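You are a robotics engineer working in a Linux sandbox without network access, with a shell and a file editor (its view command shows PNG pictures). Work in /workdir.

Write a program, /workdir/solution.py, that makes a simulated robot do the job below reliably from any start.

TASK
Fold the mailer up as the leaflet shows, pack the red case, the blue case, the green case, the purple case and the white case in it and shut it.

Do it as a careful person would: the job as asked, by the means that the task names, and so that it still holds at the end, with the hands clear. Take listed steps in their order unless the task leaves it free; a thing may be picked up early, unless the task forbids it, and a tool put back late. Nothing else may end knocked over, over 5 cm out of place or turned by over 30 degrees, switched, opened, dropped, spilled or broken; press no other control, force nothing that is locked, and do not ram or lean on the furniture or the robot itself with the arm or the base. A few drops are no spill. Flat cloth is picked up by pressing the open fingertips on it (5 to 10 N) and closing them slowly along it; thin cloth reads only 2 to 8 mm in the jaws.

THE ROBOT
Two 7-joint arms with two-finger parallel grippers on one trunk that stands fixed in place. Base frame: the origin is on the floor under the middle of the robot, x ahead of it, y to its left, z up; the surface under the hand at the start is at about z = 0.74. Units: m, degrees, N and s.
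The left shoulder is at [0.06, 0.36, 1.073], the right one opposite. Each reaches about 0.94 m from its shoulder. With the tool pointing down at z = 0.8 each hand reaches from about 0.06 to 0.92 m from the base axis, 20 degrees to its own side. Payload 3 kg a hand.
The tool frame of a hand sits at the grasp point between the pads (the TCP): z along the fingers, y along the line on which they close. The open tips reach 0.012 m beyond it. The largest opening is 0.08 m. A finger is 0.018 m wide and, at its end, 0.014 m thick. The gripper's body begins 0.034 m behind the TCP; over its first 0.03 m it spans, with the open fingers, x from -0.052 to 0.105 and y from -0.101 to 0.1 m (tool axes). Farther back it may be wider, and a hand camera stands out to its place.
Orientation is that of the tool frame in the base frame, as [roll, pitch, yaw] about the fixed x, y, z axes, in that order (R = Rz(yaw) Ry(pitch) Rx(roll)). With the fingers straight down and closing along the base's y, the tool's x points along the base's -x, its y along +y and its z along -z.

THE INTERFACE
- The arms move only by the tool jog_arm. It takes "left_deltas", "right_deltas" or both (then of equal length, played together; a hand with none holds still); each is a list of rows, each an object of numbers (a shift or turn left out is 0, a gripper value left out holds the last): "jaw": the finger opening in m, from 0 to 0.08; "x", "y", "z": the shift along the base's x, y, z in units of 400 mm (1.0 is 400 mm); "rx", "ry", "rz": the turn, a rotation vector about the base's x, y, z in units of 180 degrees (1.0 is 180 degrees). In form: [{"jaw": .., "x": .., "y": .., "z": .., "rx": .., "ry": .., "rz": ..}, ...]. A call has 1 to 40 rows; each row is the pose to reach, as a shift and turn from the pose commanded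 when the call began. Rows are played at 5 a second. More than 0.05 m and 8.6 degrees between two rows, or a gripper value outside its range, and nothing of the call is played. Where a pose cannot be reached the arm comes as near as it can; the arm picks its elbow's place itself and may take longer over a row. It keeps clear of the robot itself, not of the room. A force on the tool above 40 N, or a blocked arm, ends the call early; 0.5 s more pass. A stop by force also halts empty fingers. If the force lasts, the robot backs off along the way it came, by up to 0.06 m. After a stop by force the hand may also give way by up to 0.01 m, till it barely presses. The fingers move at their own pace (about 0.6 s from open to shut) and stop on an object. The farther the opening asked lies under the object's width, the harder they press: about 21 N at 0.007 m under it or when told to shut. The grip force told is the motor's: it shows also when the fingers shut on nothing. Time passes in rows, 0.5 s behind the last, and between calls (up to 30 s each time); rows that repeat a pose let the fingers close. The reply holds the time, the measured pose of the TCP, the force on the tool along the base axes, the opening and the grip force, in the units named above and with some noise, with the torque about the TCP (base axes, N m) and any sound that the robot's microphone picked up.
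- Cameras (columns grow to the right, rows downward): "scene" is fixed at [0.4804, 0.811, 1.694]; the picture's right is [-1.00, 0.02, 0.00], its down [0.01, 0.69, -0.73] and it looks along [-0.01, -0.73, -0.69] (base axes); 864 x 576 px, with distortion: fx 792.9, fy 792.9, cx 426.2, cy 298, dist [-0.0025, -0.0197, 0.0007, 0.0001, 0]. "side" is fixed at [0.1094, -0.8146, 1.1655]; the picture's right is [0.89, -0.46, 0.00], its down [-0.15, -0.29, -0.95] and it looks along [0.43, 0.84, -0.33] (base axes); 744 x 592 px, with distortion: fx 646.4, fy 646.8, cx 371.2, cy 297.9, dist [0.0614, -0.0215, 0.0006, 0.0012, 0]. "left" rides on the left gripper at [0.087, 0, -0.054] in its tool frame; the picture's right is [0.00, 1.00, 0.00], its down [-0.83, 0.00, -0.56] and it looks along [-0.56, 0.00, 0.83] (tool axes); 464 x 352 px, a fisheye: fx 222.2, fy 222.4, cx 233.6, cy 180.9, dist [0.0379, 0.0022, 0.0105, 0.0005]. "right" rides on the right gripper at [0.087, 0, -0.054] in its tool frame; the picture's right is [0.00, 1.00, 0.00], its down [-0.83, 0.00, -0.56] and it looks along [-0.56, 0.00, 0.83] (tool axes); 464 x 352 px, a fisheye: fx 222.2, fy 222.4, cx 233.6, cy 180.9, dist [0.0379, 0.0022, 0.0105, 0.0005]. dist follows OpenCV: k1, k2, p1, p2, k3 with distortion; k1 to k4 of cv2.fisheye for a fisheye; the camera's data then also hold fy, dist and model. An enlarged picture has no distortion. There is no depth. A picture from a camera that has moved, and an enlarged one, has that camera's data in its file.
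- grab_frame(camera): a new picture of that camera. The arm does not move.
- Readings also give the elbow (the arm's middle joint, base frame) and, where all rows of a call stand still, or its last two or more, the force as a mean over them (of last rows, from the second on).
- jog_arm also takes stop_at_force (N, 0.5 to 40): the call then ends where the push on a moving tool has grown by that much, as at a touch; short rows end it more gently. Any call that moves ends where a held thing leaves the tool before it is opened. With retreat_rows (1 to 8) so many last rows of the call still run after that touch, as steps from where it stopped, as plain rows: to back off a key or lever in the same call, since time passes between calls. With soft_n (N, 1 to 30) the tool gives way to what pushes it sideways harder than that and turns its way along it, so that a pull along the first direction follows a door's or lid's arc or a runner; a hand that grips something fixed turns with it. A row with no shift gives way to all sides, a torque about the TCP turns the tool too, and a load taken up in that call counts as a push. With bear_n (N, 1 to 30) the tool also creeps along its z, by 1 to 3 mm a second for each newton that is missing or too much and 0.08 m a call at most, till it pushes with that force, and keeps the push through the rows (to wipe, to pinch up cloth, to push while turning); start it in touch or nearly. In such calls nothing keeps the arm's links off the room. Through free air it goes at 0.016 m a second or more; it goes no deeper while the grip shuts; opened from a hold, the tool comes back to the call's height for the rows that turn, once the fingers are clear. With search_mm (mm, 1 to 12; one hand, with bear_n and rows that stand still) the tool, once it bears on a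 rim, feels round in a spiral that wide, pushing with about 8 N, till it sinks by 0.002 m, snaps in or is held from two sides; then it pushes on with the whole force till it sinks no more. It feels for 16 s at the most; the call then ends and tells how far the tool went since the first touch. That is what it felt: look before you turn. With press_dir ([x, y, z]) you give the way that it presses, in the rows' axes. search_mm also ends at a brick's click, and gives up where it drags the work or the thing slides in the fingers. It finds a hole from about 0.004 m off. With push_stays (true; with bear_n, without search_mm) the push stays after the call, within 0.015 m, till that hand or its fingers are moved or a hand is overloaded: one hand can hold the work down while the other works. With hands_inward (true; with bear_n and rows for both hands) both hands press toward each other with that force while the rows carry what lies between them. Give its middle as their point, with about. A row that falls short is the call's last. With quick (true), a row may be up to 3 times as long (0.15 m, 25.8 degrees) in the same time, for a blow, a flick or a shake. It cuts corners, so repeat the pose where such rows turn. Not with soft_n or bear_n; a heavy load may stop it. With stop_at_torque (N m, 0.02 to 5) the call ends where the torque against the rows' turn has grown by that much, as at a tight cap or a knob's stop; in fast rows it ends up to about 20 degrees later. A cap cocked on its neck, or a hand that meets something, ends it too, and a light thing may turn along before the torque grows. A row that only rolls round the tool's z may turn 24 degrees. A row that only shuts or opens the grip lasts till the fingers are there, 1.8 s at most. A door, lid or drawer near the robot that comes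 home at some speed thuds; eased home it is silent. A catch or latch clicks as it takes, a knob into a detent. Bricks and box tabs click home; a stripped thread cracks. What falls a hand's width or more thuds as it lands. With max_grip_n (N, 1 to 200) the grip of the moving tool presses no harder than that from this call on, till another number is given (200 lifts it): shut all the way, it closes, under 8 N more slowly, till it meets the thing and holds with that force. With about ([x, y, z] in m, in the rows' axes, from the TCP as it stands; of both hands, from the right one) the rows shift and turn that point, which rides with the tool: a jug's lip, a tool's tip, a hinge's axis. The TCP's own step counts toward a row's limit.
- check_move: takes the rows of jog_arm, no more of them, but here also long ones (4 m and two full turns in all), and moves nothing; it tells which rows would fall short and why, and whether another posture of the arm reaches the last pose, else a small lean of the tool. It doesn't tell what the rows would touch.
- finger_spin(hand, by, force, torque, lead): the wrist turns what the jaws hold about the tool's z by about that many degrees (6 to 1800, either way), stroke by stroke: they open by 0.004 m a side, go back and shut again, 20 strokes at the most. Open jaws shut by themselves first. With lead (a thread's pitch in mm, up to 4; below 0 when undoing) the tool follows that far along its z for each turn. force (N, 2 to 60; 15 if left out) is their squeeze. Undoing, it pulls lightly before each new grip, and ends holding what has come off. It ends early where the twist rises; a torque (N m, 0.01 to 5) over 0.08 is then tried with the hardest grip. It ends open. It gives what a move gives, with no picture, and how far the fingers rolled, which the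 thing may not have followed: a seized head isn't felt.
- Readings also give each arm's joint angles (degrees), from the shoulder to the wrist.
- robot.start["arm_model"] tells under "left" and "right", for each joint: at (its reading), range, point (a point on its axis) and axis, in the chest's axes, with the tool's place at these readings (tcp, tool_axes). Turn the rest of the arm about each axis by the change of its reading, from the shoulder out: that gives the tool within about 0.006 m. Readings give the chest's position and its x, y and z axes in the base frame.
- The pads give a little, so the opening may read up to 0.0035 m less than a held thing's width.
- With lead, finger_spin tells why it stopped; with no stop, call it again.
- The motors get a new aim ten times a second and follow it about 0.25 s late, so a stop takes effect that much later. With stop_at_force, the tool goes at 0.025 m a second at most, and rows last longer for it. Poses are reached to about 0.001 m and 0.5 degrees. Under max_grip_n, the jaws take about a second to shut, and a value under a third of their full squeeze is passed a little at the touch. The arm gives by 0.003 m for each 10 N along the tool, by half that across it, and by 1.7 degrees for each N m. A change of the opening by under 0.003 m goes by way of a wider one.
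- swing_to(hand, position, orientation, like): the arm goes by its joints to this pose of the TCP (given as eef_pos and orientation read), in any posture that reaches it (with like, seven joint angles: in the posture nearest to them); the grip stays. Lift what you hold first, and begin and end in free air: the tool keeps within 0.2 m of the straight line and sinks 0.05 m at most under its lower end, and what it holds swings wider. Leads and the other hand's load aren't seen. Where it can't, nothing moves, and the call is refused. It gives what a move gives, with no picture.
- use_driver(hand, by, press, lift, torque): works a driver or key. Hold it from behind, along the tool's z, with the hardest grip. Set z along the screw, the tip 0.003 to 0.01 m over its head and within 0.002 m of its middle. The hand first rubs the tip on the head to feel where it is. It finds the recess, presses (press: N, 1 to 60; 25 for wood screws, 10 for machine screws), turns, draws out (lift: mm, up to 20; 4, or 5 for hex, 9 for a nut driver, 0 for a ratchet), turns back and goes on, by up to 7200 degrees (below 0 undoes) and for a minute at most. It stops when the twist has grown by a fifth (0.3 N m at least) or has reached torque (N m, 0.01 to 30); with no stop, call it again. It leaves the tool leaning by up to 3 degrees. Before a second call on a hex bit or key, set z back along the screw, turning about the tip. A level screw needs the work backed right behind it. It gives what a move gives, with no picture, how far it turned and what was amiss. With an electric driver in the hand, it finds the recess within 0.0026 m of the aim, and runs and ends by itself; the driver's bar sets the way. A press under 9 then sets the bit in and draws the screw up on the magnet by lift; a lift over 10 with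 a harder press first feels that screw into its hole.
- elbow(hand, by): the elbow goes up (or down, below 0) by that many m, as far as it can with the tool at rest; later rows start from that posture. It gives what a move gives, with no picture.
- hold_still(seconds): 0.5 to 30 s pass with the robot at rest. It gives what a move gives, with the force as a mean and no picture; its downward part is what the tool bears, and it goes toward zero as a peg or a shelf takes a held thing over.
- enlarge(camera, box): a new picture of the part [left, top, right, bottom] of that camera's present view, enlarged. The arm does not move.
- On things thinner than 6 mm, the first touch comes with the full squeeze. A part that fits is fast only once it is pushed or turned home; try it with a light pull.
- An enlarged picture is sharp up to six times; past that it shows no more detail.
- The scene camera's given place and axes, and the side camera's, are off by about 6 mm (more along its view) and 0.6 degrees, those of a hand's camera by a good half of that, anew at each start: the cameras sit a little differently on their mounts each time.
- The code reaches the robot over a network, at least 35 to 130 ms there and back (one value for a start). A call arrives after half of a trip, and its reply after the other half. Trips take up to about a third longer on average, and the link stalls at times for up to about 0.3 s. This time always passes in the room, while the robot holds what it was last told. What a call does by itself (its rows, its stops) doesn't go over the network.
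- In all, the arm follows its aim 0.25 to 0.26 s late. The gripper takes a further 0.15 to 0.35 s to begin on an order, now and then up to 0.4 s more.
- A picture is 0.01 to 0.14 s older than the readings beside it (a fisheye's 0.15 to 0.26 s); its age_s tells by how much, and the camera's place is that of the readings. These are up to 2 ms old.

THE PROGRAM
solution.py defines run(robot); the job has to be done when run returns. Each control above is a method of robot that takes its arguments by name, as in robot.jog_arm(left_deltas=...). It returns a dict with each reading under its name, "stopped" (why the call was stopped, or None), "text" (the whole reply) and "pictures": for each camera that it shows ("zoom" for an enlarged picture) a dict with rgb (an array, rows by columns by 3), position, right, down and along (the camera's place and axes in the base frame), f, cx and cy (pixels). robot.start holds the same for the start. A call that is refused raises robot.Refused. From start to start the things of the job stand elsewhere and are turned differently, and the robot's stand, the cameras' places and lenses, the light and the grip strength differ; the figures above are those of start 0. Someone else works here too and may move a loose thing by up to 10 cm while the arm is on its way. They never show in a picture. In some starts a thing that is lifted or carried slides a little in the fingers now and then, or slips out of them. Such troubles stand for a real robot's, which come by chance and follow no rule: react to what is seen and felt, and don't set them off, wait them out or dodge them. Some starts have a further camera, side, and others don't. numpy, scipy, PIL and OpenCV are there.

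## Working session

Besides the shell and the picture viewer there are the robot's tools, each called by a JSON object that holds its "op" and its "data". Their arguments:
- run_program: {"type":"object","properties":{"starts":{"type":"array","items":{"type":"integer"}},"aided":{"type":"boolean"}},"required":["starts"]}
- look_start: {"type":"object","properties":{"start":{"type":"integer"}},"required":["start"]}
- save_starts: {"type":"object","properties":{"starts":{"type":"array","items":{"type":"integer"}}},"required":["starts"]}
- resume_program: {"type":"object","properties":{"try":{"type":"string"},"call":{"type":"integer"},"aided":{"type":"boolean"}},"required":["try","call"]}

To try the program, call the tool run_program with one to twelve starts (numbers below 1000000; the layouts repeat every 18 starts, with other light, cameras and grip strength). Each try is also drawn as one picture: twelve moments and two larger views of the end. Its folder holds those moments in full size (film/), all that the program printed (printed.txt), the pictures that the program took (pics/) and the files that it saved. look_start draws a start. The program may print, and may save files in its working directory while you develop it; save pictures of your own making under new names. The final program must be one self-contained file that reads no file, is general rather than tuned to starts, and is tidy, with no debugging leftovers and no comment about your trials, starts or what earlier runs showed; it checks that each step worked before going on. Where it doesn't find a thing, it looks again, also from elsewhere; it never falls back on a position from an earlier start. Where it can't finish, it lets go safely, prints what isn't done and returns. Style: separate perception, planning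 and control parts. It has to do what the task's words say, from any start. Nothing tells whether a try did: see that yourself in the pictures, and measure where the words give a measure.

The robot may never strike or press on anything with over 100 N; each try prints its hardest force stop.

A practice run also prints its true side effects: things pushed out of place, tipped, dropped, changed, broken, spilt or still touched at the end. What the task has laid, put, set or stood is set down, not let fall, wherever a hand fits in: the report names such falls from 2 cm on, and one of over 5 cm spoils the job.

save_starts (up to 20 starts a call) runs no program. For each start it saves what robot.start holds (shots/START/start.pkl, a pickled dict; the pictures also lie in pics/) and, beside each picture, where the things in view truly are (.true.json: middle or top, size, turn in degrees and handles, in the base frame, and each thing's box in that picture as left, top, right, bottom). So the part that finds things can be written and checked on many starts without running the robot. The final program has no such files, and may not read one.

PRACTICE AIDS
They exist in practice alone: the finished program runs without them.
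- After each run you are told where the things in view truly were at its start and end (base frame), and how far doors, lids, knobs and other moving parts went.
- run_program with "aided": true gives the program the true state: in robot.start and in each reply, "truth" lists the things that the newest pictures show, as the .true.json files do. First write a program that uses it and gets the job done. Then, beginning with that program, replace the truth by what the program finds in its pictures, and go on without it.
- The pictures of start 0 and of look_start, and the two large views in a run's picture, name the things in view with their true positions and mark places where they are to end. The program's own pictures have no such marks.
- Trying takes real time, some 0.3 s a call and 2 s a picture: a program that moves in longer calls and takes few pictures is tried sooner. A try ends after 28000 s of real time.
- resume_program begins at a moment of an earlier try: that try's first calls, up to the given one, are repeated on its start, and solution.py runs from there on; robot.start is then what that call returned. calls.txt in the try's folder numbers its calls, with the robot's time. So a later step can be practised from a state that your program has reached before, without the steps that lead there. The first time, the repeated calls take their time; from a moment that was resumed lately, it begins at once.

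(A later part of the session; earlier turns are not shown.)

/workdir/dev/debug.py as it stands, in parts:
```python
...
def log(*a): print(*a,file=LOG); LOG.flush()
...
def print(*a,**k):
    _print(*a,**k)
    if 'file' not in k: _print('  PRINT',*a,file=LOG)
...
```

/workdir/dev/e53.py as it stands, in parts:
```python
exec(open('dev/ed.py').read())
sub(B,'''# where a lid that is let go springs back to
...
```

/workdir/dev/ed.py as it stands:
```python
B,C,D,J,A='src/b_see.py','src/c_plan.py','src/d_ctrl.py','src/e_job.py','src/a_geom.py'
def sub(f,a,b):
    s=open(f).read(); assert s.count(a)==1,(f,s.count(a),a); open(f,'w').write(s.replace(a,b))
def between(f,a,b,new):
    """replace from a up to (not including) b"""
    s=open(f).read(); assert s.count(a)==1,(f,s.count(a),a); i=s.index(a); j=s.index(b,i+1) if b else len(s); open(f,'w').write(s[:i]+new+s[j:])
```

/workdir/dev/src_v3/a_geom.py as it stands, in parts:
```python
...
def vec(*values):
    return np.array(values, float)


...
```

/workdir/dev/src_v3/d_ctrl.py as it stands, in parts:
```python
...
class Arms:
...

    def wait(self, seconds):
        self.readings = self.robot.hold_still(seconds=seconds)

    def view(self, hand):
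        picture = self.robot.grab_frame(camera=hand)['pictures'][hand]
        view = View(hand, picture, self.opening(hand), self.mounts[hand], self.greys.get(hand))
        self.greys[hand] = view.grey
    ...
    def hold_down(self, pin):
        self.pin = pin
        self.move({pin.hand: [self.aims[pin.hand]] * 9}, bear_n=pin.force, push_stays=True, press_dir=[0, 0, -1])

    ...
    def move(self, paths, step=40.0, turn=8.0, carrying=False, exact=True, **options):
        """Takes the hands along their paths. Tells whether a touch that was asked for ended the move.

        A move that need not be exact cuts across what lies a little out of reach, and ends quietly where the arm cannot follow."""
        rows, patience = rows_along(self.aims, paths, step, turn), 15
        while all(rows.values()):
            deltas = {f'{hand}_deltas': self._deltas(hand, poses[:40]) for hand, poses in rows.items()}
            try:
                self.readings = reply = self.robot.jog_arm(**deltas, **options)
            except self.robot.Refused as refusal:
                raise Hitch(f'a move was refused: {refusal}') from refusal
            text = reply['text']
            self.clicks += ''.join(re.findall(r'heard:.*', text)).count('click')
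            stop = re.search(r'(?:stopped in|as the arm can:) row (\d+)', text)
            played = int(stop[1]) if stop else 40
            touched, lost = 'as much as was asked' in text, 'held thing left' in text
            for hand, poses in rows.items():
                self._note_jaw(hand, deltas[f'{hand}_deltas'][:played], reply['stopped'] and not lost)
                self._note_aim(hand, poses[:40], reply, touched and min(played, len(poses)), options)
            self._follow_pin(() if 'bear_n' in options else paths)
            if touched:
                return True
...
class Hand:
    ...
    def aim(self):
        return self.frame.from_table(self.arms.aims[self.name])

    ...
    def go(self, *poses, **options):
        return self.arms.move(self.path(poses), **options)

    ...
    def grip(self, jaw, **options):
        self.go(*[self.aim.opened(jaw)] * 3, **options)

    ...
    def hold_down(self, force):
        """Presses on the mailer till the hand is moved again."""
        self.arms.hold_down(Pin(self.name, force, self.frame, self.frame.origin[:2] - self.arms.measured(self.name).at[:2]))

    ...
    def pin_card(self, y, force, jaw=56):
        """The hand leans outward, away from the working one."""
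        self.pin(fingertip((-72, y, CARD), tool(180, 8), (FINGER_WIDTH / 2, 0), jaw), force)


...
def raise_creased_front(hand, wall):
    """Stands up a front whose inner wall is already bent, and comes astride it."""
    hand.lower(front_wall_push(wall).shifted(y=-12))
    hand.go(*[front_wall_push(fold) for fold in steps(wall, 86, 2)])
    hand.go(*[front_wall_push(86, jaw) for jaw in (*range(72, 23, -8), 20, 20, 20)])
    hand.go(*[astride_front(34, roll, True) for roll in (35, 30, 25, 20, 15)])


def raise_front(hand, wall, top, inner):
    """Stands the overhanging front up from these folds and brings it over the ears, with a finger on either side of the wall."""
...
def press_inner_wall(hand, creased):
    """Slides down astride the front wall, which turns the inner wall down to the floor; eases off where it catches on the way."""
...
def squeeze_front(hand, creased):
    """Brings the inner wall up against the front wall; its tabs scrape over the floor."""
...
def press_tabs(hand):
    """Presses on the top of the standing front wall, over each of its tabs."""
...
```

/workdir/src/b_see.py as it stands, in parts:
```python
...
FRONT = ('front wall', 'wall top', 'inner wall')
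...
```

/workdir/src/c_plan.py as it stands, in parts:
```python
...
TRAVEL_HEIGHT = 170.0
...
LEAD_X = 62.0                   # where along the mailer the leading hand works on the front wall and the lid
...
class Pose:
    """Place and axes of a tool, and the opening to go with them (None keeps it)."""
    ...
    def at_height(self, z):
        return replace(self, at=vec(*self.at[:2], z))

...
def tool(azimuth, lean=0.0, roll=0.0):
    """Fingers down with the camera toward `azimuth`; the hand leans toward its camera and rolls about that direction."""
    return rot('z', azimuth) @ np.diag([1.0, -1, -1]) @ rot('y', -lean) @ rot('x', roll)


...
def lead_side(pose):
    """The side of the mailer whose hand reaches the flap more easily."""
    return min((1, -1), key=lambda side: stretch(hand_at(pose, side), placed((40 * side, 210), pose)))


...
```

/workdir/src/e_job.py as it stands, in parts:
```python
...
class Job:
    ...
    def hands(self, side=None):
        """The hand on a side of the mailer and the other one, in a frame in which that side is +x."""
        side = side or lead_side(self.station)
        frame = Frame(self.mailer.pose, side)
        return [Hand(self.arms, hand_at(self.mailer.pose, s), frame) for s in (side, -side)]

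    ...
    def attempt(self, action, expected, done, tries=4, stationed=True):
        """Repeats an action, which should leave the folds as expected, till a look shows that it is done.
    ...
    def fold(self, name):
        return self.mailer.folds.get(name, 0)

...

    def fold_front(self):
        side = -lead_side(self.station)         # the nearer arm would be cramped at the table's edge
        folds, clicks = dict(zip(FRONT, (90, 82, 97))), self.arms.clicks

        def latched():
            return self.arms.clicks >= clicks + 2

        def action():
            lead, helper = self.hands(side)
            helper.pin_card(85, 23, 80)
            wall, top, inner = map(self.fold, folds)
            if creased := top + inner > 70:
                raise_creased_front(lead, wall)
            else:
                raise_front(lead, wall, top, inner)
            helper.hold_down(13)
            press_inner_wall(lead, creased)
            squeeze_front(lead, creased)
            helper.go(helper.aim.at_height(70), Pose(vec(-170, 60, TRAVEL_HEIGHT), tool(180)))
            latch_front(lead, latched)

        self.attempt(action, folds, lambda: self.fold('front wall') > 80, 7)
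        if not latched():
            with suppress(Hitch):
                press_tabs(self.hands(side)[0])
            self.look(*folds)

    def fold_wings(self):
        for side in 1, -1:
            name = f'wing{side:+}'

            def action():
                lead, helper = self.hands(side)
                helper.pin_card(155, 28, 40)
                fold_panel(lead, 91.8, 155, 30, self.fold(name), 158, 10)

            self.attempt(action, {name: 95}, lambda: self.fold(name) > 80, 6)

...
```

```bash
cd /workdir; for r in 098_start70 108_start64 112_start133 114_start64 114_start133; do echo == $r; grep -n "press_tabs\|latch_front\|squeeze_front" runs/$r/log.txt | tail -22 | cut -c1-170; done
```

```text
== 098_start70
179:184 451s squeeze_front<fold_front |l y84.0 F26 |r 61,-49.8,16.7 F-8,14,-0 j26.2/26 | fw=86 wt=32 iw=116
180:185 452s squeeze_front<fold_front |l y85.1 F25 |r 61,-48.3,17.5 F-9,13,0 j25.8/26 |  M-0.5,-1.5,-88 t1
181:186 455s squeeze_front<fold_front |l y83.8 F27 |r 61,-50.9,18.3 F-11,17,-0 j25.5/25 | wt=30 iw=118 M-0.2,-3.5,-88 t1
182:187 457s squeeze_front<fold_front |l y85.4 F27 |r 60,-49.1,17.5 F-10,13,-0 j25.7/25 | 
183:188 459s squeeze_front<fold_front |l y84.5 F29 |r 60,-51.8,19.2 F-13,19,-2 j25.3/24 |  M-0.9,-4.3,-89 t2
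214:219 520s squeeze_front<fold_front |l y85.5 F24 |r 62,-50.0,18.0 F-1,2,1 j14.8/1 | wt=71 iw=102
215:220 522s squeeze_front<fold_front |l y85.5 F23 |r 62,-52.2,17.7 F-3,2,0 j8.9/29 | wt=69 iw=111
217:222 526s latch_front<fold_front |r 62,-52.2,17.6 F1,-1,5 j9.1/15 | 
218:223 527s latch_front<fold_front |r 62,-52.1,17.6 F1,-3,11 j9.1/15 | 
219:224 528s latch_front<fold_front |r 62,-52.1,17.5 F1,-3,12 j9.1/11 | 
220:225 530s latch_front<fold_front |r 61,-52.0,16.9 F3,-4,14 j9.1/12 | wt=76 iw=105
221:226 531s latch_front<fold_front |r 61,-51.4,15.2 F2,-2,13 j9.2/9 | wt=78 iw=102
222:227 532s latch_front<fold_front |r 61,-51.4,15.2 F-1,-1,14 j9.2/9 | 
223:228 533s latch_front<fold_front |r 61,-51.3,15.1 F-0,-2,14 j9.2/6 | 
224:229 534s latch_front<fold_front |r 61,-51.3,15.1 F1,-3,19 j9.1/14 | 
225:230 536s latch_front<fold_front |r 62,-52.5,16.9 F-1,-1,0 j9.1/14 | 
226:231 538s grip<latch_front |r 62,-52.4,17.0 F0,0,-0 j24.6/0 | 
227:232 540s latch_front<fold_front |r 62,-27.6,22.1 F0,-0,-0 j80.0/0 |  M1.1,6.1,-87 t0
234:240 557s press_tabs<fold_front |r 53,-52.4,53.3 F-0,1,2 j0.0/20 | wt=81 iw=98 heard: click, click touch
235:241 558s press_tabs<fold_front |r 53,-53.1,69.9 F-0,-1,-1 j0.0/20 | 
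238:244 566s press_tabs<fold_front |r -53,-52.4,53.4 F-1,-1,1 j0.0/20 |  touch
239:245 567s press_tabs<fold_front |r -52,-53.6,70.3 F-1,0,-0 j0.0/20 | 
== 108_start64
141:146 342s squeeze_front<fold_front |l 61,-44.9,16.4 F1,0,1 j27.7/6 |r y84.8 F13 | 
142:147 344s squeeze_front<fold_front |l 61,-45.5,17.6 F0,2,0 j23.4/9 |r y85.4 F13 | wt=93 iw=65
143:148 346s squeeze_front<fold_front |l 61,-47.6,17.9 F0,0,1 j20.2/11 |r y85.1 F14 | wt=83 iw=81
144:149 348s squeeze_front<fold_front |l 61,-49.9,17.8 F-1,0,0 j15.0/4 |r y85.1 F13 | wt=73 iw=98
145:150 350s squeeze_front<fold_front |l 62,-51.8,16.8 F-0,0,-0 j8.9/27 |r y85.4 F13 | wt=70 iw=110
147:152 353s latch_front<fold_front |l 62,-52.0,15.9 F-0,-0,2 j9.0/14 | 
148:153 354s latch_front<fold_front |l 62,-51.9,15.9 F2,-2,9 j9.0/14 | 
149:154 355s latch_front<fold_front |l 62,-51.8,15.4 F2,-2,11 j9.3/11 | wt=75 iw=105
150:155 357s latch_front<fold_front |l 61,-51.4,15.2 F3,-3,12 j9.3/11 | 
151:156 358s latch_front<fold_front |l 61,-51.4,15.1 F3,-3,14 j9.4/8 | 
152:157 359s latch_front<fold_front |l 61,-51.3,14.9 F5,-4,19 j9.4/8 | wt=78 iw=102
153:158 360s latch_front<fold_front |l 61,-51.2,14.9 F5,-4,20 j9.4/6 | 
154:159 362s latch_front<fold_front |l 61,-51.1,14.9 F6,-4,22 j9.3/13 |  M-0.4,2.8,-91 t0
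155:160 363s latch_front<fold_front |l 62,-52.3,17.3 F-1,-0,-0 j9.3/13 |  M0.6,0.8,-91 t1
156:161 364s grip<latch_front |l 62,-51.8,17.3 F-0,-0,0 j24.5/0 | 
157:162 366s latch_front<fold_front |l 61,-26.8,21.1 F0,0,0 j80.1/0 | 
164:170 383s press_tabs<fold_front |l 54,-53.5,53.3 F2,1,2 j0.0/21 | wt=82 iw=97 heard: click, click touch
165:171 384s press_tabs<fold_front |l 52,-54.5,70.6 F-0,1,0 j0.0/21 | 
168:174 392s press_tabs<fold_front |l -54,-52.9,53.1 F-0,0,2 j0.0/22 |  touch
169:175 393s press_tabs<fold_front |l -52,-54.2,70.0 F-0,2,-1 j0.0/21 | 
== 112_start133
70:79 538s squeeze_front<fold_front |l y85.0 F13 |r 62,-50.6,17.3 F0,1,0 j14.1/1 | wt=70 iw=103
71:80 540s squeeze_front<fold_front |l y85.3 F13 |r 62,-52.8,17.4 F-2,2,-0 j9.2/29 | fw=90 iw=111
73:82 544s latch_front<fold_front |r 62,-52.4,17.3 F1,-1,5 j9.1/15 | 
74:83 545s latch_front<fold_front |r 62,-52.3,17.2 F2,-2,9 j9.1/15 | 
75:84 546s latch_front<fold_front |r 62,-52.1,16.9 F3,-3,11 j9.0/12 | wt=72 iw=108
76:85 548s latch_front<fold_front |r 62,-52.0,16.7 F3,-2,12 j9.0/12 | wt=76 iw=105
77:86 549s latch_front<fold_front |r 61,-52.2,15.1 F2,-1,10 j9.1/9 | wt=78 iw=102
78:87 551s latch_front<fold_front |r 61,-52.1,15.0 F3,-2,12 j9.1/9 |  M0.7,1.8,-90 t0
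79:88 552s latch_front<fold_front |r 61,-52.1,14.9 F3,-1,13 j9.1/6 | 
80:89 553s latch_front<fold_front |r 61,-52.0,14.9 F2,-3,17 j9.0/14 | 
81:90 555s latch_front<fold_front |r 62,-52.7,16.8 F1,-0,0 j9.0/14 |  M2.7,0.8,-90 t1
82:91 556s grip<latch_front |r 62,-52.8,17.5 F0,-0,-0 j24.3/0 | 
83:92 558s latch_front<fold_front |r 62,-28.2,21.7 F-0,0,-0 j80.1/0 | 
89:99 572s press_tabs<fold_front |r 53,-52.3,53.2 F0,-0,1 j0.0/22 | wt=82 iw=97 heard: click, click touch
90:100 573s press_tabs<fold_front |r 54,-53.2,70.3 F1,-1,-1 j0.0/23 | 
93:103 582s press_tabs<fold_front |r -53,-53.0,53.1 F0,0,2 j0.0/22 |  touch
94:104 583s press_tabs<fold_front |r -53,-53.6,69.7 F0,-1,0 j0.0/23 | 
== 114_start64
200:196 445s squeeze_front<fold_front |l y84.8 F12 |r 62,-45.7,17.4 F-1,1,1 j23.5/20 | fw=89 wt=94 iw=63
201:197 446s squeeze_front<fold_front |l y84.8 F12 |r 62,-46.1,16.9 F2,1,2 j23.8/9 | 
202:198 447s squeeze_front<fold_front |l y84.8 F13 |r 61,-48.2,17.9 F-1,2,2 j20.6/12 | wt=85 iw=77
203:199 449s squeeze_front<fold_front |l y84.9 F13 |r 62,-50.1,17.5 F-1,3,3 j16.4/13 | wt=75 iw=94
204:200 451s squeeze_front<fold_front |l y85.2 F12 |r 62,-52.1,17.2 F-0,1,3 j9.0/27 | wt=73 iw=108
206:202 455s grip<latch_front |r 62,-52.7,17.1 F0,0,0 j24.5/0 | wt=77 iw=101 M-0.7,-0.6,-90 t0
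207:203 457s latch_front<fold_front |r 63,-28.3,20.5 F-0,0,0 j79.7/0 | 
214:211 474s press_tabs<fold_front |r 53,-51.8,53.3 F-0,-0,2 j0.2/21 | wt=82 iw=97 heard: click, click touch
215:212 475s press_tabs<fold_front |r 53,-53.8,70.1 F-0,-0,-0 j0.2/22 | 
218:215 482s press_tabs<fold_front |r -52,-52.4,53.1 F0,1,2 j0.2/21 |  touch
219:216 483s press_tabs<fold_front |r -51,-53.7,71.6 F-1,0,-1 j0.2/21 | 
== 114_start133
157:155 375s squeeze_front<fold_front |l y84.7 F14 |r 62,-44.1,16.0 F-2,-0,1 j40.3/1 | fw=87 iw=44 LEFT3
158:156 377s squeeze_front<fold_front |l y84.5 F14 |r 62,-46.6,15.7 F1,2,0 j24.9/14 | iw=59
159:157 378s squeeze_front<fold_front |l y85.0 F12 |r 61,-49.0,15.8 F0,2,1 j19.9/11 | wt=84 iw=80 M-0.7,-0.4,-90 t0
160:158 380s squeeze_front<fold_front |l y85.1 F13 |r 62,-51.2,15.6 F0,1,1 j15.3/7 | wt=73 iw=97
161:159 382s squeeze_front<fold_front |l y85.2 F14 |r 62,-53.5,16.0 F2,-1,-1 j8.9/29 | fw=90 wt=70 iw=110
163:161 387s grip<latch_front |r 62,-53.4,17.6 F0,-0,-0 j23.9/0 | iw=108
164:162 388s latch_front<fold_front |r 61,-29.0,21.6 F-0,0,0 j80.1/0 | 
170:169 402s press_tabs<fold_front |r 52,-52.3,54.3 F-0,1,1 j0.0/22 |  touch
171:170 403s press_tabs<fold_front |r 52,-52.7,70.7 F-0,1,0 j0.0/23 | 
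174:173 412s press_tabs<fold_front |r -54,-51.9,54.4 F0,1,1 j0.0/23 |  M-0.9,0.7,-90 t0 touch
175:174 412s press_tabs<fold_front |r -53,-52.8,69.9 F-1,1,-0 j0.0/23 | 
```

```bash
cd /workdir; python3 - <<'E'
import glob,re,collections
C=collections.Counter(); where=collections.Counter()
for f in sorted(glob.glob('runs/09*/log.txt')+glob.glob('runs/1*/log.txt')):
    t=open(f).read()
    m=re.search(r'#### 4.*?#### 5',t,re.S)
    if not m: continue
    n=0
    for l in m[0].split('\n'):
        k=l.count('click') if 'heard' in l else 0
        if k: where[l.split()[2].split('<')[0]]+=k; n+=k
    C[n]+=1
    if n!=2: print(f,n)
    rest=t.replace(m[0],'')
    for l in rest.split('\n'):
        if 'heard' in l and 'click' in l: print('  other',f,l[:150])
print(C,where)
E
```

```text
runs/114_start110/log.txt 0
runs/114_start133/log.txt 0
Counter({2: 14, 0: 2}) Counter({'latch_front': 22, 'press_tabs': 6})
```

```bash
cd /workdir; python3 - <<'E'
import glob,re,collections
C=collections.Counter(); where=collections.Counter()
for f in sorted(glob.glob('runs/*/log.txt')):
    t=open(f).read()
    m=re.search(r'#### \d folding and latching.*?#### (\d|END)',t,re.S)
    if not m or 'FAILED' in m[0]: continue
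    n=0
    for l in m[0].split('\n'):
        k=l.count('click') if 'heard' in l else 0
        if k: where[l.split()[2].split('<')[0]]+=k; n+=k
    C[n]+=1
    if n!=2: print(f,n,[l[:140] for l in t.split('\n') if 'TRUE' in l])
print(C,where)
E
head -30 src/a_geom.py
```

```text
runs/066_start4/log.txt 0 ['  TRUE fw=89 wt=83 iw=96 bw=51 l=35 f=64 s+=91 fe+=90 be+=87 w+=94 s-=90 fe-=90 be-=90 w-=94 | r[-46.  27.  16.] b[-45. -15.  16.] g[47. 28.']
runs/080_start30/log.txt 0 ['  TRUE clicks 2 fw=89 wt=80 iw=99 bw=86 l=95 f=84 s+=92 fe+=90 be+=89 w+=94 s-=91 fe-=90 be-=89 w-=94 | r[-46.  25.  16.] b[-46. -20.  16.] ']
runs/080_start49/log.txt 0 ['  TRUE clicks 2 fw=89 wt=81 iw=98 bw=86 l=96 f=83 s+=92 fe+=90 be+=89 w+=94 s-=91 fe-=90 be-=89 w-=94 | r[-46. -19.  16.] b[-46.  26.  16.] ']
runs/084_start64/log.txt 0 ['  TRUE clicks 2 fw=89 wt=80 iw=99 bw=25 l=1 f=68 s+=91 fe+=90 be+=97 w+=94 s-=91 fe-=90 be-=88 w-=96 | r[-100.   18.   52.] b[-62.  24.  21.']
runs/097_start70/log.txt 0 ['  TRUE clicks 0 fw=89 wt=76 iw=102 bw=0 l=-0 f=0 s+=90 fe+=90 be+=92 w+=-0 s-=90 fe-=90 be-=88 w-=1 | r[-205.   91.   13.]t0 b[-189.  -59.  ']
runs/114_start110/log.txt 0 ['  TRUE clicks 0 fw=43 wt=62 iw=65 bw=-0 l=0 f=0 s+=90 fe+=86 be+=97 w+=96 s-=90 fe-=87 be-=94 w-=95 | r[-205.   -4.   13.]t0 b[-247.   97.  ']
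runs/114_start133/log.txt 0 ['  TRUE clicks 0 fw=44 wt=61 iw=64 bw=-0 l=0 f=0 s+=90 fe+=86 be+=90 w+=96 s-=90 fe-=86 be-=93 w-=95 | r[-195.   20.   13.]t0 b[-218.  210.  ']
Counter({2: 81, 0: 7}) Counter({'latch_front': 150, 'press_tabs': 8, 'squeeze_front': 4})
"""Folds a card mailer, packs five cases in it and shuts it.

Units are mm, degrees and N. The table frame is the robot's base frame lifted to the table top. The mailer frame has its
origin under the middle of the mailer's floor, x along its length and y toward its lid.
"""
import itertools
import re
from contextlib import suppress
from dataclasses import dataclass, field, replace
from functools import partial

import cv2
import numpy as np
from scipy import ndimage
from scipy.spatial.transform import Rotation

# ======================================================================================================================
# Geometry
# ======================================================================================================================

TABLE_Z = 740.0
UP = np.array([0.0, 0.0, 1.0])
AXES = {'x': (1, 0, 0), 'y': (0, 1, 0), 'z': (0, 0, 1)}


def vec(*values):
    return np.array(values, float)


def rot(axis, angle):
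```

```bash
cd /workdir; cat > dev/e54.py <<'E'
exec(open('dev/ed.py').read())
between(J,"    def fold_front(self):","    def fold_wings",'''    def fold_front(self):
        """A front that stands without its tabs having clicked is held by friction alone: it is pressed and squeezed in turn."""
        side = -lead_side(self.station)         # the nearer arm would be cramped at the table's edge
        folds, clicks = dict(zip(FRONT, (90, 82, 97))), self.arms.clicks

        def standing():
            return self.fold('front wall') > 80

        def latched():
            return self.arms.clicks >= clicks + 2

        def fold_and_squeeze():
            lead, helper = self.hands(side)
            helper.pin_card(85, 23, 80)
            wall, top, inner = map(self.fold, folds)
            if creased := top + inner > 70:
                raise_creased_front(lead, wall)
            else:
                raise_front(lead, wall, top, inner)
            helper.hold_down(13)
            press_inner_wall(lead, creased)
            squeeze_front(lead, creased)
            helper.go(helper.aim.at_height(70), Pose(vec(-170, 60, TRAVEL_HEIGHT), tool(180)))
            latch_front(lead, latched)

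        def action():
            (next(remedies) if standing() else fold_and_squeeze)()

        remedies = itertools.cycle((lambda: press_tabs(self.hands(side)[0]), fold_and_squeeze))
        self.attempt(action, folds, lambda: standing() and latched(), 10)

''')
sub(D,'''    def wait(self, seconds):
        self.readings = self.robot.hold_still(seconds=seconds)

    def view(self, hand):
        picture = self.robot.grab_frame(camera=hand)['pictures'][hand]
''','''    def _listen(self, reply):
        self.clicks += ''.join(re.findall(r'heard:.*', reply['text'])).count('click')
        return reply

    def wait(self, seconds):
        self.readings = self._listen(self.robot.hold_still(seconds=seconds))

    def view(self, hand):
        picture = self._listen(self.robot.grab_frame(camera=hand))['pictures'][hand]
''')
sub(D,'''                self.readings = reply = self.robot.jog_arm(**deltas, **options)
''','''                self.readings = reply = self._listen(self.robot.jog_arm(**deltas, **options))
''')
sub(D,'''            self.clicks += ''.join(re.findall(r'heard:.*', text)).count('click')
''','')
E
python3 dev/e54.py; grep -n "^def steps" -A5 src/*.py
cat > dev/x_nolatch.py <<'E'

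_lf=latch_front; _L=[0]
def latch_front(hand,latched):
    _L[0]+=1
    if _L[0]>1: return _lf(hand,latched)
    hand.grip(24,max_grip_n=200); hand.go(*[Pose(vec(LEAD_X, -28, 22), tool(0), 80)] * 3, step=8)
E
./mk dev 5 dev/x_nolatch.py
```

```text
src/c_plan.py:107:def steps(start, end, step):
src/c_plan.py-108-    """Evenly spaced values after `start` up to `end`."""
src/c_plan.py-109-    return np.linspace(start, end, int(np.ceil(abs(end - start) / step)) + 1)[1:]
src/c_plan.py-110-
src/c_plan.py-111-
src/c_plan.py-112-# ---- Paths of the fingers on the card, in the mailer frame ----
```

{"op": "run_program", "data": {"starts": [133,110,70,4], "aided": true}}

```text
start 133: the program ran to its end; ended at 588 s after 246 calls; force stops 0; side effects: none; picture: runs/115_start133/film.png
truly, at the start (base frame, m): mailer middle [0.642, 0.082, 0.741], turned -83.0 degrees; red case middle [0.598, 0.284, 0.753], turned -169.0 degrees; mailer inside top [0.643, 0.083, 0.743], turned -83.0 degrees; blue case middle [0.788, 0.307, 0.753], turned 107.0 degrees; green case middle [0.861, 0.273, 0.753], turned 75.0 degrees; purple case middle [0.737, -0.12, 0.753], turned -52.0 degrees; white case middle [0.659, -0.12, 0.753], turned -176.0 degrees; mailer right front ear middle [0.58, -0.041, 0.741], turned to 0.0 degrees (shut 90.0, open 0.0); mailer right side middle [0.655, -0.032, 0.741], turned to 0.0 degrees (shut 90.0, open 0.0); mailer right back ear middle [0.729, -0.023, 0.741], turned to 0.0 degrees (shut 90.0, open 0.0); mailer front wall middle [0.567, 0.074, 0.741], turned to -0.0 degrees (shut 90.0, open 0.0); mailer wall top middle [0.545, 0.071, 0.741], turned to -0.0 degrees (shut 90.0, open 0.0); mailer inner wall middle [0.524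, 0.068, 0.741], turned to -0.0 degrees (shut 90.0, open 0.0); mailer left front ear middle [0.553, 0.188, 0.741], turned to 0.0 degrees (shut 90.0, open 0.0); wooden cloth tray middle [0.714, -0.27, 0.76], turned -90.0 degrees; mailer left side middle [0.628, 0.197, 0.741], turned to 0.0 degrees (shut 90.0, open 0.0)
truly, at the end (base frame, m): mailer middle [0.581, 0.083, 0.742], turned -90.0 degrees; red case middle [0.598, 0.284, 0.753], turned -169.0 degrees; mailer inside top [0.583, 0.083, 0.743], turned -90.0 degrees; blue case middle [0.788, 0.307, 0.753], turned 107.0 degrees; green case middle [0.861, 0.273, 0.753], turned 75.0 degrees; purple case middle [0.737, -0.12, 0.753], turned -52.0 degrees; white case middle [0.659, -0.12, 0.753], turned -176.0 degrees; mailer right side middle [0.581, -0.013, 0.76], turned to 90.3 degrees (shut 90.0, open 0.0); mailer right back ear middle [0.634, 0.008, 0.76], turned to 90.3 degrees (shut 90.0, open 0.0); mailer left side middle [0.582, 0.18, 0.76], turned to 89.5 degrees (shut 90.0, open 0.0); mailer left back ear middle [0.633, 0.159, 0.76], turned to 95.2 degrees (shut 90.0, open 0.0); mailer right front ear middle [0.528, 0.01, 0.76], turned to 89.5 degrees (shut 90.0, open 0.0); mailer right lid wing middle [0.729, -0.008, 0.755], turned to 95.5 degrees (shut 90.0, open 0.0); mailer left front ear middle [0.528, 0.157, 0.76], turned to 89.5 degrees (shut 90.0, open 0.0); mailer left lid wing middle [0.729, 0.174, 0.755], turned to 94.4 degrees (shut 90.0, open 0.0); mailer wall top middle [0.528, 0.083, 0.779], turned to 80.1 degrees (shut 90.0, open 0.0)
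truly, parts that move: mailer right front ear turns from 90 (shut) to 0 (open) degrees: 0 at the start, -68.2 to 149.3 on the way, 89.5 at the end; mailer right side turns from 90 (shut) to 0 (open) degrees: 0 at the start, 0 to 157.1 on the way, 90.3 at the end; mailer right back ear turns from 90 (shut) to 0 (open) degrees: 0 at the start, -68.2 to 156.5 on the way, 90.3 at the end; mailer front wall turns from 90 (shut) to 0 (open) degrees: -0 at the start, -0 to 91.4 on the way, 89.3 at the end; mailer wall top turns from 90 (shut) to 0 (open) degrees: -0 at the start, -0.1 to 98.8 on the way, 80.1 at the end; mailer inner wall turns from 90 (shut) to 0 (open) degrees: -0 at the start, -0 to 110.1 on the way, 98.7 at the end; mailer left front ear turns from 90 (shut) to 0 (open) degrees: 0 at the start, -63.6 to 141.9 on the way, 89.5 at the end; mailer left side turns from 90 (shut) to 0 (open) degrees: 0 at the start, 0 to 155.7 on the way, 89.5 at the end

start 110: the program ran to its end; ended at 616 s after 257 calls; force stops 0; side effects: none; picture: runs/115_start110/film.png
truly, at the start (base frame, m): mailer middle [0.475, 0.051, 0.741], turned -59.0 degrees; red case middle [0.431, 0.257, 0.753], turned 66.0 degrees; mailer inside top [0.477, 0.052, 0.743], turned -59.0 degrees; blue case middle [0.532, 0.301, 0.753], turned 43.0 degrees; green case middle [0.66, 0.266, 0.753], turned 142.0 degrees; purple case middle [0.492, -0.165, 0.753], turned 76.0 degrees; white case middle [0.705, -0.128, 0.753], turned -162.0 degrees; mailer right side middle [0.535, -0.048, 0.741], turned to 0.0 degrees (shut 90.0, open 0.0); mailer right front ear middle [0.469, -0.087, 0.741], turned to 0.0 degrees (shut 90.0, open 0.0); mailer right back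 ear middle [0.598, -0.009, 0.741], turned to 0.0 degrees (shut 90.0, open 0.0); claw ring pattern middle [0.561, 0.487, 0.766], turned -99.0 degrees; mailer left lid wing middle [0.548, 0.217, 0.741], turned to 0.0 degrees (shut 90.0, open 0.0); wooden cloth tray middle [0.564, -0.32, 0.76], turned -90.0 degrees; mailer right lid wing middle [0.656, 0.036, 0.741], turned to 0.0 degrees (shut 90.0, open 0.0); mailer front wall middle [0.411, 0.012, 0.741], turned to -0.0 degrees (shut 90.0, open 0.0); mailer left back ear middle [0.48, 0.188, 0.741], turned to 0.0 degrees (shut 90.0, open 0.0)
truly, at the end (base frame, m): mailer middle [0.452, 0.053, 0.742], turned -89.0 degrees; red case middle [0.431, 0.257, 0.753], turned 66.0 degrees; mailer inside top [0.454, 0.053, 0.743], turned -89.0 degrees; blue case middle [0.532, 0.301, 0.753], turned 43.0 degrees; green case middle [0.66, 0.266, 0.753], turned 142.0 degrees; purple case middle [0.492, -0.165, 0.753], turned 76.0 degrees; white case middle [0.705, -0.128, 0.753], turned -162.0 degrees; mailer right side middle [0.454, -0.043, 0.76], turned to 91.8 degrees (shut 90.0, open 0.0); mailer right back ear middle [0.504, -0.021, 0.759], turned to 98.1 degrees (shut 90.0, open 0.0); mailer left side middle [0.451, 0.149, 0.76], turned to 92.0 degrees (shut 90.0, open 0.0); mailer left back ear middle [0.501, 0.129, 0.759], turned to 97.3 degrees (shut 90.0, open 0.0); mailer right front ear middle [0.4, -0.021, 0.759], turned to 89.5 degrees (shut 90.0, open 0.0); mailer right lid wing middle [0.601, -0.035, 0.755], turned to 96.3 degrees (shut 90.0, open 0.0); mailer left front ear middle [0.398, 0.125, 0.759], turned to 89.5 degrees (shut 90.0, open 0.0); mailer left lid wing middle [0.598, 0.147, 0.755], turned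 to 94.6 degrees (shut 90.0, open 0.0); mailer wall top middle [0.399, 0.052, 0.779], turned to 83.4 degrees (shut 90.0, open 0.0)
truly, parts that move: mailer right side turns from 90 (shut) to 0 (open) degrees: 0 at the start, 0 to 157.1 on the way, 91.8 at the end; mailer right front ear turns from 90 (shut) to 0 (open) degrees: 0 at the start, -68.1 to 151.4 on the way, 89.5 at the end; mailer right back ear turns from 90 (shut) to 0 (open) degrees: 0 at the start, -68.1 to 169.6 on the way, 98.1 at the end; mailer left lid wing turns from 90 (shut) to 0 (open) degrees: 0 at the start, 0 to 158.4 on the way, 94.6 at the end; mailer right lid wing turns from 90 (shut) to 0 (open) degrees: 0 at the start, 0 to 161.9 on the way, 96.3 at the end; mailer front wall turns from 90 (shut) to 0 (open) degrees: -0 at the start, -0 to 91.7 on the way, 89.2 at the end; mailer left back ear turns from 90 (shut) to 0 (open) degrees: 0 at the start, -69.5 to 168 on the way, 97.3 at the end; mailer lid turns from 90 (shut) to 0 (open) degrees: -0 at the start, -0.1 to 0.1 on the way, 0.1 at the end

start 70: the program ran to its end; ended at 555 s after 239 calls; force stops 0; side effects: none; picture: runs/115_start70/film.png
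truly, at the start (base frame, m): mailer middle [0.587, 0.114, 0.741], turned -110.0 degrees; red case middle [0.63, 0.307, 0.753], turned -150.0 degrees; mailer inside top [0.588, 0.113, 0.743], turned -110.0 degrees; blue case middle [0.557, 0.307, 0.753], turned -52.0 degrees; green case middle [0.817, 0.286, 0.753], turned -79.0 degrees; purple case middle [0.726, -0.135, 0.753], turned 71.0 degrees; white case middle [0.83, -0.117, 0.753], turned 29.0 degrees; mailer right side middle [0.548, 0.005, 0.741], turned to 0.0 degrees (shut 90.0, open 0.0); mailer right back ear middle [0.618, -0.019, 0.741], turned to 0.0 degrees (shut 90.0, open 0.0); wooden cloth tray middle [0.664, -0.27, 0.76], turned -90.0 degrees; mailer right front ear middle [0.477, 0.031, 0.741], turned to 0.0 degrees (shut 90.0, open 0.0); mailer right lid wing middle [0.69, -0.035, 0.741], turned to 0.0 degrees (shut 90.0, open 0.0); mailer left front ear middle [0.554, 0.247, 0.741], turned to 0.0 degrees (shut 90.0, open 0.0); mailer inner wall middle [0.475, 0.154, 0.741], turned to -0.0 degrees (shut 90.0, open 0.0); mailer wall top middle [0.495, 0.146, 0.741], turned to -0.0 degrees (shut 90.0, open 0.0); mailer back wall middle [0.658, 0.088, 0.741], turned to -0.0 degrees (shut 90.0, open 0.0)
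truly, at the end (base frame, m): mailer middle [0.54, 0.105, 0.742], turned -88.0 degrees; red case middle [0.668, 0.307, 0.753], turned 91.0 degrees; mailer inside top [0.542, 0.105, 0.743], turned -88.0 degrees; blue case middle [0.478, 0.291, 0.753], turned -90.0 degrees; green case middle [0.817, 0.286, 0.753], turned -79.0 degrees; purple case middle [0.726, -0.135, 0.753], turned 71.0 degrees; white case middle [0.83, -0.117, 0.753], turned 29.0 degrees; mailer right side middle [0.543, 0.009, 0.76], turned to 90.7 degrees (shut 90.0, open 0.0); mailer right back ear middle [0.595, 0.032, 0.76], turned to 91.1 degrees (shut 90.0, open 0.0); mailer left side middle [0.537, 0.201, 0.76], turned to 91.1 degrees (shut 90.0, open 0.0); mailer left back ear middle [0.592, 0.182, 0.759], turned to 86.0 degrees (shut 90.0, open 0.0); mailer right front ear middle [0.489, 0.03, 0.76], turned to 89.5 degrees (shut 90.0, open 0.0); mailer right lid wing middle [0.691, 0.02, 0.755], turned to 95.8 degrees (shut 90.0, open 0.0); mailer left front ear middle [0.484, 0.177, 0.759], turned to 89.5 degrees (shut 90.0, open 0.0); mailer left lid wing middle [0.684, 0.201, 0.755], turned to 93.8 degrees (shut 90.0, open 0.0); mailer wall top middle [0.487, 0.103, 0.779], turned to 82.4 degrees (shut 90.0, open 0.0)
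truly, parts that move: mailer right side turns from 90 (shut) to 0 (open) degrees: 0 at the start, 0 to 157.4 on the way, 90.7 at the end; mailer right back ear turns from 90 (shut) to 0 (open) degrees: 0 at the start, -69.2 to 160.7 on the way, 91.1 at the end; mailer right front ear turns from 90 (shut) to 0 (open) degrees: 0 at the start, -69.3 to 147.8 on the way, 89.5 at the end; mailer right lid wing turns from 90 (shut) to 0 (open) degrees: 0 at the start, 0 to 160.4 on the way, 95.8 at the end; mailer left front ear turns from 90 (shut) to 0 (open) degrees: 0 at the start, -63.4 to 150.9 on the way, 89.5 at the end; mailer inner wall turns from 90 (shut) to 0 (open) degrees: -0 at the start, -0 to 109.2 on the way, 96.4 at the end; mailer wall top turns from 90 (shut) to 0 (open) degrees: -0 at the start, -0.1 to 98.8 on the way, 82.4 at the end; mailer back wall turns from 90 (shut) to 0 (open) degrees: -0 at the start, -0.5 to 2.6 on the way, -0.1 at the end

start 4: the program ran to its end; ended at 523 s after 215 calls; force stops 0; side effects: none; picture: runs/115_start4/film.png
truly, at the start (base frame, m): mailer middle [0.547, 0.011, 0.741], turned -76.0 degrees; red case middle [0.559, 0.287, 0.753], turned -109.0 degrees; mailer inside top [0.549, 0.012, 0.743], turned -76.0 degrees; blue case middle [0.748, 0.236, 0.753], turned 63.0 degrees; green case middle [0.633, 0.238, 0.753], turned -141.0 degrees; purple case middle [0.435, -0.18, 0.753], turned -25.0 degrees; white case middle [0.752, -0.123, 0.753], turned 8.0 degrees; mailer right back ear middle [0.647, -0.083, 0.741], turned to 0.0 degrees (shut 90.0, open 0.0); mailer right side middle [0.575, -0.101, 0.741], turned to 0.0 degrees (shut 90.0, open 0.0); mailer right lid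 wing middle [0.716, -0.056, 0.741], turned to 0.0 degrees (shut 90.0, open 0.0); wooden cloth tray middle [0.564, -0.32, 0.76], turned -90.0 degrees; mailer right front ear middle [0.501, -0.118, 0.741], turned to 0.0 degrees (shut 90.0, open 0.0); mailer back wall middle [0.621, 0.029, 0.741], turned to -0.0 degrees (shut 90.0, open 0.0); mailer lid middle [0.689, 0.045, 0.741], turned to -0.0 degrees (shut 90.0, open 0.0); casting flask middle [0.734, 0.48, 0.816], turned 90.0 degrees; mailer lid flap middle [0.752, 0.061, 0.741], turned to 0.0 degrees (shut 90.0, open 0.0)
truly, at the end (base frame, m): mailer middle [0.442, 0.034, 0.742], turned -93.0 degrees; red case middle [0.559, 0.287, 0.753], turned -109.0 degrees; mailer inside top [0.444, 0.034, 0.743], turned -93.0 degrees; blue case middle [0.748, 0.236, 0.753], turned 63.0 degrees; green case middle [0.633, 0.238, 0.753], turned -141.0 degrees; purple case middle [0.435, -0.18, 0.753], turned -25.0 degrees; white case middle [0.752, -0.123, 0.753], turned 8.0 degrees; mailer right side middle [0.438, -0.062, 0.76], turned to 91.3 degrees (shut 90.0, open 0.0); mailer left side middle [0.447, 0.13, 0.76], turned to 90.5 degrees (shut 90.0, open 0.0); mailer right back ear middle [0.493, -0.043, 0.759], turned to 88.3 degrees (shut 90.0, open 0.0); mailer left back ear middle [0.497, 0.107, 0.76], turned to 93.9 degrees (shut 90.0, open 0.0); mailer left front ear middle [0.392, 0.11, 0.76], turned to 89.5 degrees (shut 90.0, open 0.0); mailer right front ear middle [0.386, -0.037, 0.759], turned to 89.5 degrees (shut 90.0, open 0.0); mailer right lid wing middle [0.586, -0.063, 0.755], turned to 95.0 degrees (shut 90.0, open 0.0); mailer left lid wing middle [0.594, 0.118, 0.755], turned to 94.0 degrees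 (shut 90.0, open 0.0); mailer wall top middle [0.389, 0.036, 0.779], turned to 81.5 degrees (shut 90.0, open 0.0)
truly, parts that move: mailer right back ear turns from 90 (shut) to 0 (open) degrees: 0 at the start, -68.1 to 153.8 on the way, 88.3 at the end; mailer right side turns from 90 (shut) to 0 (open) degrees: 0 at the start, 0 to 157.1 on the way, 91.3 at the end; mailer right lid wing turns from 90 (shut) to 0 (open) degrees: 0 at the start, -0.1 to 159.2 on the way, 95 at the end; mailer right front ear turns from 90 (shut) to 0 (open) degrees: 0 at the start, -68.2 to 152.1 on the way, 89.5 at the end; mailer back wall turns from 90 (shut) to 0 (open) degrees: -0 at the start, -0.1 to 2.2 on the way, -0.1 at the end; mailer lid turns from 90 (shut) to 0 (open) degrees: -0 at the start, -0.1 to 0.2 on the way, 0.2 at the end; mailer lid flap turns from 90 (shut) to 0 (open) degrees: 0 at the start, 0 to 0.3 on the way, 0.3 at the end; mailer left back ear turns from 90 (shut) to 0 (open) degrees: 0 at the start, -67.6 to 162.6 on the way, 93.9 at the end
```

```bash
cd /workdir; ./lg 115; for r in 133 110 70 4; do echo == $r; sed -n '/#### 4/,/#### 5/p' runs/115_start$r/log.txt | sed -n '/latch_front/,$p' | grep -v "_cross\|view<" | cut -c1-170; done
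```

```text
== 115_start110
  mailer [475.8  50.6 -59.2] edge [350.   0.   0.] station [435.  50. -90.] lead -1
#### END 257 616 s
  TRUE clicks 2 fw=89 wt=83 iw=96 bw=-0 l=0 f=0 s+=92 fe+=90 be+=98 w+=96 s-=92 fe-=90 be-=97 w-=95 | r[-204.  -17.   13.]t0 b[-247.   84.   13.]t0 g[-209.  212.   13.]t0 p[219.  36.  13.]t0 w[185. 25
== 115_start133
  mailer [642.1  82.7 -83.3] edge [500.   0.   0.] station [574.  85. -90.] lead -1
#### END 246 588 s
  TRUE clicks 2 fw=89 wt=80 iw=99 bw=-0 l=0 f=0 s+=90 fe+=90 be+=90 w+=96 s-=90 fe-=90 be-=95 w-=94 | r[-201.   17.   13.]t0 b[-224.  207.   13.]t0 g[-190.  280.   13.]t0 p[203. 156.  13.]t0 w[203.  7
== 115_start4
  mailer [547.6  11.2 -76.7] edge [350.   0.   0.] station [435.  35. -90.] lead -1
#### END 215 523 s
  TRUE clicks 2 fw=89 wt=82 iw=97 bw=-0 l=0 f=0 s+=91 fe+=90 be+=88 w+=95 s-=90 fe-=90 be-=94 w-=94 | r[-259.  104.   13.]t0 b[-218.  295.   13.]t0 g[-214.  180.   13.]t0 p[214.   4.  13.]t0 w[141. 31
== 115_start70
  mailer [ 586.4  113.3 -109.3] edge [451.    2.    0.2] station [535.6 102.3 -89.8] lead -1
#### END 239 555 s
  TRUE clicks 2 fw=89 wt=82 iw=96 bw=-0 l=0 f=0 s+=91 fe+=90 be+=91 w+=96 s-=91 fe-=90 be-=86 w-=94 | r[-197.  135.   13.]t0 b[-188.  -55.   13.]t0 g[-171.  283.   13.]t0 p[246. 178.  13.]t0 w[232. 28
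== 133
152 373s grip<latch_front |r 62,-53.9,15.7 F0,0,0 j24.2/1 | fw=87 iw=88 M0.8,-5.9,-92 t0
153 375s latch_front<fold_and_squeeze |r 62,-28.7,20.2 F-0,0,-0 j79.6/0 | fw=53 wt=57 iw=61 fe+=87 fe-=87 M-0.6,8.1,-91 t0
157 380s swing_elbow<raise_elbows J[[-4, 8, 20, 137, -5, 36, -71], [4, 20, 30, 121, -14, 42, -46]] | 
  FIT 2v matched 1.00 cpu 1.1 err [-0.2  0.7 -0.4] fw=54/53 wt=45/57 iw=77/61
158 383s make_way<go_to_station |r 210,-53.3,198.4 F-1,-0,0 j79.6/0 | 
160 389s descend<lower |l -98,0.5,28.3 F0,-1,-1 j25.9/0 | 
161 392s grip<slide_mailer |l -98,0.3,28.2 F0,0,-0 j2.9/15 |  M-1.3,0.2,-90 t0
162 393s slide_mailer<go_to_station |l -96,-21.2,28.2 F0,1,1 j2.9/14 |  M0.9,-21.8,-90 t0
163 395s grip<slide_mailer |l -95,-21.2,28.2 F0,-0,-0 j25.7/0 | 
  FIT 2v matched 1.00 cpu 0.1 err [ 1.   0.5 -0.3] wt=45/57 iw=76/61
168 403s swing_elbow<pin J[[-35, 43, 59, 108, -38, 50, -50], [0, 23, 27, 111, -13, 49, -55]] | 
170 408s descend<lower |l -64,85.0,20.2 F-0,-0,-0 j79.7/0 | 
171 410s feel_for<touch |l -64,85.1,16.5 F1,-1,0 j79.7/0 |  touch
172 412s hold_down<hold_down |l -64,85.6,16.1 F-3,-6,20 j79.6/0 | 
174 417s descend<lower |l y85.1 F24 |r 62,-66.4,59.5 F0,1,-1 j79.6/0 | 
175 421s raise_creased_front<fold_and_squeeze |l y85.6 F23 |r 62,-36.3,66.4 F2,-3,-1 j79.6/0 | fw=86 fe+=89 M1.1,0.4,-90 t0
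176 423s raise_creased_front<fold_and_squeeze |l y86.3 F24 |r 62,-59.6,47.6 F-0,-2,0 j20.4/2 | fw=82 M2.2,1.9,-89 t0
177 425s raise_creased_front<fold_and_squeeze |l y85.2 F24 |r 62,-54.2,48.2 F-0,-1,-1 j20.1/2 | 
178 428s hold_down<hold_down |l -65,85.1,16.0 F1,1,14 j79.6/0 |r y-54.1 F3 | 
179 429s press_inner_wall<fold_and_squeeze |l y85.1 F13 |r 62,-52.2,46.1 F1,-2,2 j20.1/1 | wt=66 iw=65
180 431s press_inner_wall<fold_and_squeeze |l y85.1 F13 |r 62,-49.0,40.7 F-0,-1,3 j20.2/2 | fw=85 wt=71 iw=73
181 432s press_inner_wall<fold_and_squeeze |l y85.1 F13 |r 62,-48.1,36.9 F0,-1,3 j20.1/2 | wt=74 iw=76
182 434s press_inner_wall<fold_and_squeeze |l y85.1 F13 |r 61,-47.6,33.7 F-0,-1,3 j20.1/2 | fw=88 wt=76
183 436s press_inner_wall<fold_and_squeeze |l y85.1 F13 |r 62,-46.9,26.5 F0,-1,3 j20.3/2 | wt=79 iw=80
184 437s press_inner_wall<fold_and_squeeze |l y85.1 F13 |r 62,-47.1,20.5 F0,-0,2 j20.0/1 | iw=83
185 439s press_inner_wall<fold_and_squeeze |l y85.0 F14 |r 62,-47.0,17.9 F-0,1,2 j19.9/0 | 
186 440s squeeze_front<fold_and_squeeze |l y85.0 F14 |r 61,-50.4,16.9 F-1,2,-0 j17.3/0 | wt=71 iw=104
187 442s squeeze_front<fold_and_squeeze |l y84.8 F13 |r 61,-52.4,16.7 F-3,1,0 j9.0/29 | fw=90 iw=110
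188 444s fold_and_squeeze<fold_front |l -169,60.1,167.5 F0,-1,0 j79.7/0 | fe-=90
189 446s latch_front<latch_front |r 62,-52.4,16.8 F2,-1,5 j9.1/15 | 
190 447s latch_front<latch_front |r 61,-52.4,16.8 F1,-2,8 j9.1/15 |  M2.7,1.1,-91 t0
191 449s latch_front<latch_front |r 61,-52.3,16.3 F1,-3,10 j9.3/12 | wt=76 iw=105
192 450s latch_front<latch_front |r 61,-52.0,15.7 F2,-4,12 j9.3/12 | wt=80 iw=100 heard: click, click
193 451s latch_front<latch_front |r 62,-53.0,16.4 F-0,1,0 j9.3/12 | 
194 453s grip<latch_front |r 62,-53.0,16.5 F0,0,-0 j24.0/0 | 
195 455s latch_front<latch_front |r 61,-27.8,21.2 F0,0,0 j79.5/0 | 
199 460s swing_elbow<raise_elbows J[[-4, 6, 21, 138, -4, 36, -71], [-9, 23, 43, 122, -22, 44, -41]] | 
  FIT 2v matched 1.00 cpu 1.2 err [ 0.6  0.7 -0.5] fw=90/89 wt=79/80 iw=97/99
#### 5 folding the wings (call 199, 460 s)
== 110
193 458s grip<latch_front |r 63,-54.0,17.4 F-0,0,0 j24.3/0 | wt=77 iw=102 M0.0,-1.1,-89 t0
194 460s latch_front<fold_and_squeeze |r 62,-29.2,20.4 F0,0,-0 j79.9/0 | 
198 467s swing_elbow<raise_elbows J[[28, -9, -1, 157, 0, 32, -63], [-54, 12, 90, 146, -21, 36, -36]] | 
199 470s swing_elbow<raise_elbows J[[28, -9, -1, 157, 0, 32, -63], [21, 0, 18, 146, 0, 34, -52]] | 
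  FIT 2v matched 0.98 cpu 1.1 err [ 0.5 -0.8  0.1] fw=87/89 wt=82/78 iw=97/101
201 475s descend<lower |r 54,-52.4,58.3 F0,1,0 j0.2/22 | 
202 478s press_tabs<fold_front |r 53,-52.6,53.2 F-0,-1,3 j0.2/21 | wt=83 iw=96 heard: click, click touch
203 479s press_tabs<fold_front |r 52,-53.3,70.9 F0,-0,1 j0.2/22 | 
205 484s descend<lower |r -54,-52.6,58.3 F0,0,-0 j0.2/22 | 
206 488s press_tabs<fold_front |r -53,-52.8,53.3 F0,-1,1 j0.2/22 |  touch
207 488s press_tabs<fold_front |r -53,-53.2,70.7 F-1,1,0 j0.2/22 | 
  FIT 2v matched 0.98 cpu 1.1 err [ 0.7 -0.2  0.2] fw=87/89 wt=81/83 iw=97/96
#### 5 folding the wings (call 210, 491 s)
== 70
175 403s grip<latch_front |r 60,-57.4,25.2 F0,0,0 j24.2/0 | wt=76 iw=102 M-2.2,-5.0,-88 t0
176 405s latch_front<fold_and_squeeze |r 61,-28.7,20.9 F-0,0,-0 j79.9/0 | 
180 411s swing_elbow<raise_elbows J[[-2, 1, 18, 145, -1, 35, -73], [5, 16, 32, 126, -13, 40, -44]] | 
  FIT 2v matched 0.99 cpu 1.3 err [ 1.  -0.6  0. ] fw=90/89 wt=79/77 iw=97/102
182 416s descend<lower |r 52,-53.9,57.5 F0,1,-0 j0.0/23 | 
183 419s press_tabs<fold_front |r 53,-52.5,53.1 F1,-1,2 j0.0/22 | wt=82 iw=97 heard: click, click touch
184 420s press_tabs<fold_front |r 53,-53.2,70.8 F-0,0,1 j0.0/23 | 
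186 424s descend<lower |r -53,-53.2,57.7 F-1,-0,-1 j0.0/23 | 
187 428s press_tabs<fold_front |r -54,-52.5,53.2 F-0,-0,2 j0.0/23 |  touch
188 429s press_tabs<fold_front |r -53,-54.0,69.8 F1,0,-0 j0.0/23 | 
  FIT 2v matched 0.99 cpu 1.3 err [ 0.8 -0.1  0. ] fw=89/89 wt=80/82 iw=97/96
#### 5 folding the wings (call 191, 431 s)
== 4
150 363s grip<latch_front |r 61,-51.7,20.9 F0,0,0 j23.7/0 | wt=77 iw=102 M0.8,1.9,-93 t0
151 365s latch_front<fold_and_squeeze |r 62,-27.3,21.1 F-0,0,0 j80.0/0 | 
155 372s swing_elbow<raise_elbows J[[30, -10, 0, 158, 0, 32, -61], [-61, 22, 96, 148, -35, 40, -27]] | 
156 376s swing_elbow<raise_elbows J[[29, -10, 0, 158, 0, 32, -61], [38, -3, 1, 150, 1, 34, -52]] | 
  FIT 2v matched 0.98 cpu 1.1 err [-1.  -0.4  0.1] fw=91/89 wt=80/78 iw=97/101
158 381s descend<lower |r 53,-52.7,57.2 F0,1,1 j0.1/28 | 
159 384s press_tabs<fold_front |r 53,-52.6,53.3 F-1,0,1 j0.1/29 | wt=81 iw=98 heard: click, click touch
160 385s press_tabs<fold_front |r 54,-53.0,71.0 F-0,1,0 j0.1/29 | 
162 389s descend<lower |r -53,-53.1,58.1 F-0,-0,1 j0.1/29 | 
163 393s press_tabs<fold_front |r -53,-52.2,53.1 F-0,-1,3 j0.1/29 |  touch
164 394s press_tabs<fold_front |r -51,-52.7,70.3 F0,-2,-0 j0.1/29 | 
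  FIT 2v matched 0.97 cpu 1.1 err [-1.5 -0.5  0. ] fw=91/89 wt=81/81 iw=97/97
#### 5 folding the wings (call 167, 396 s)
```

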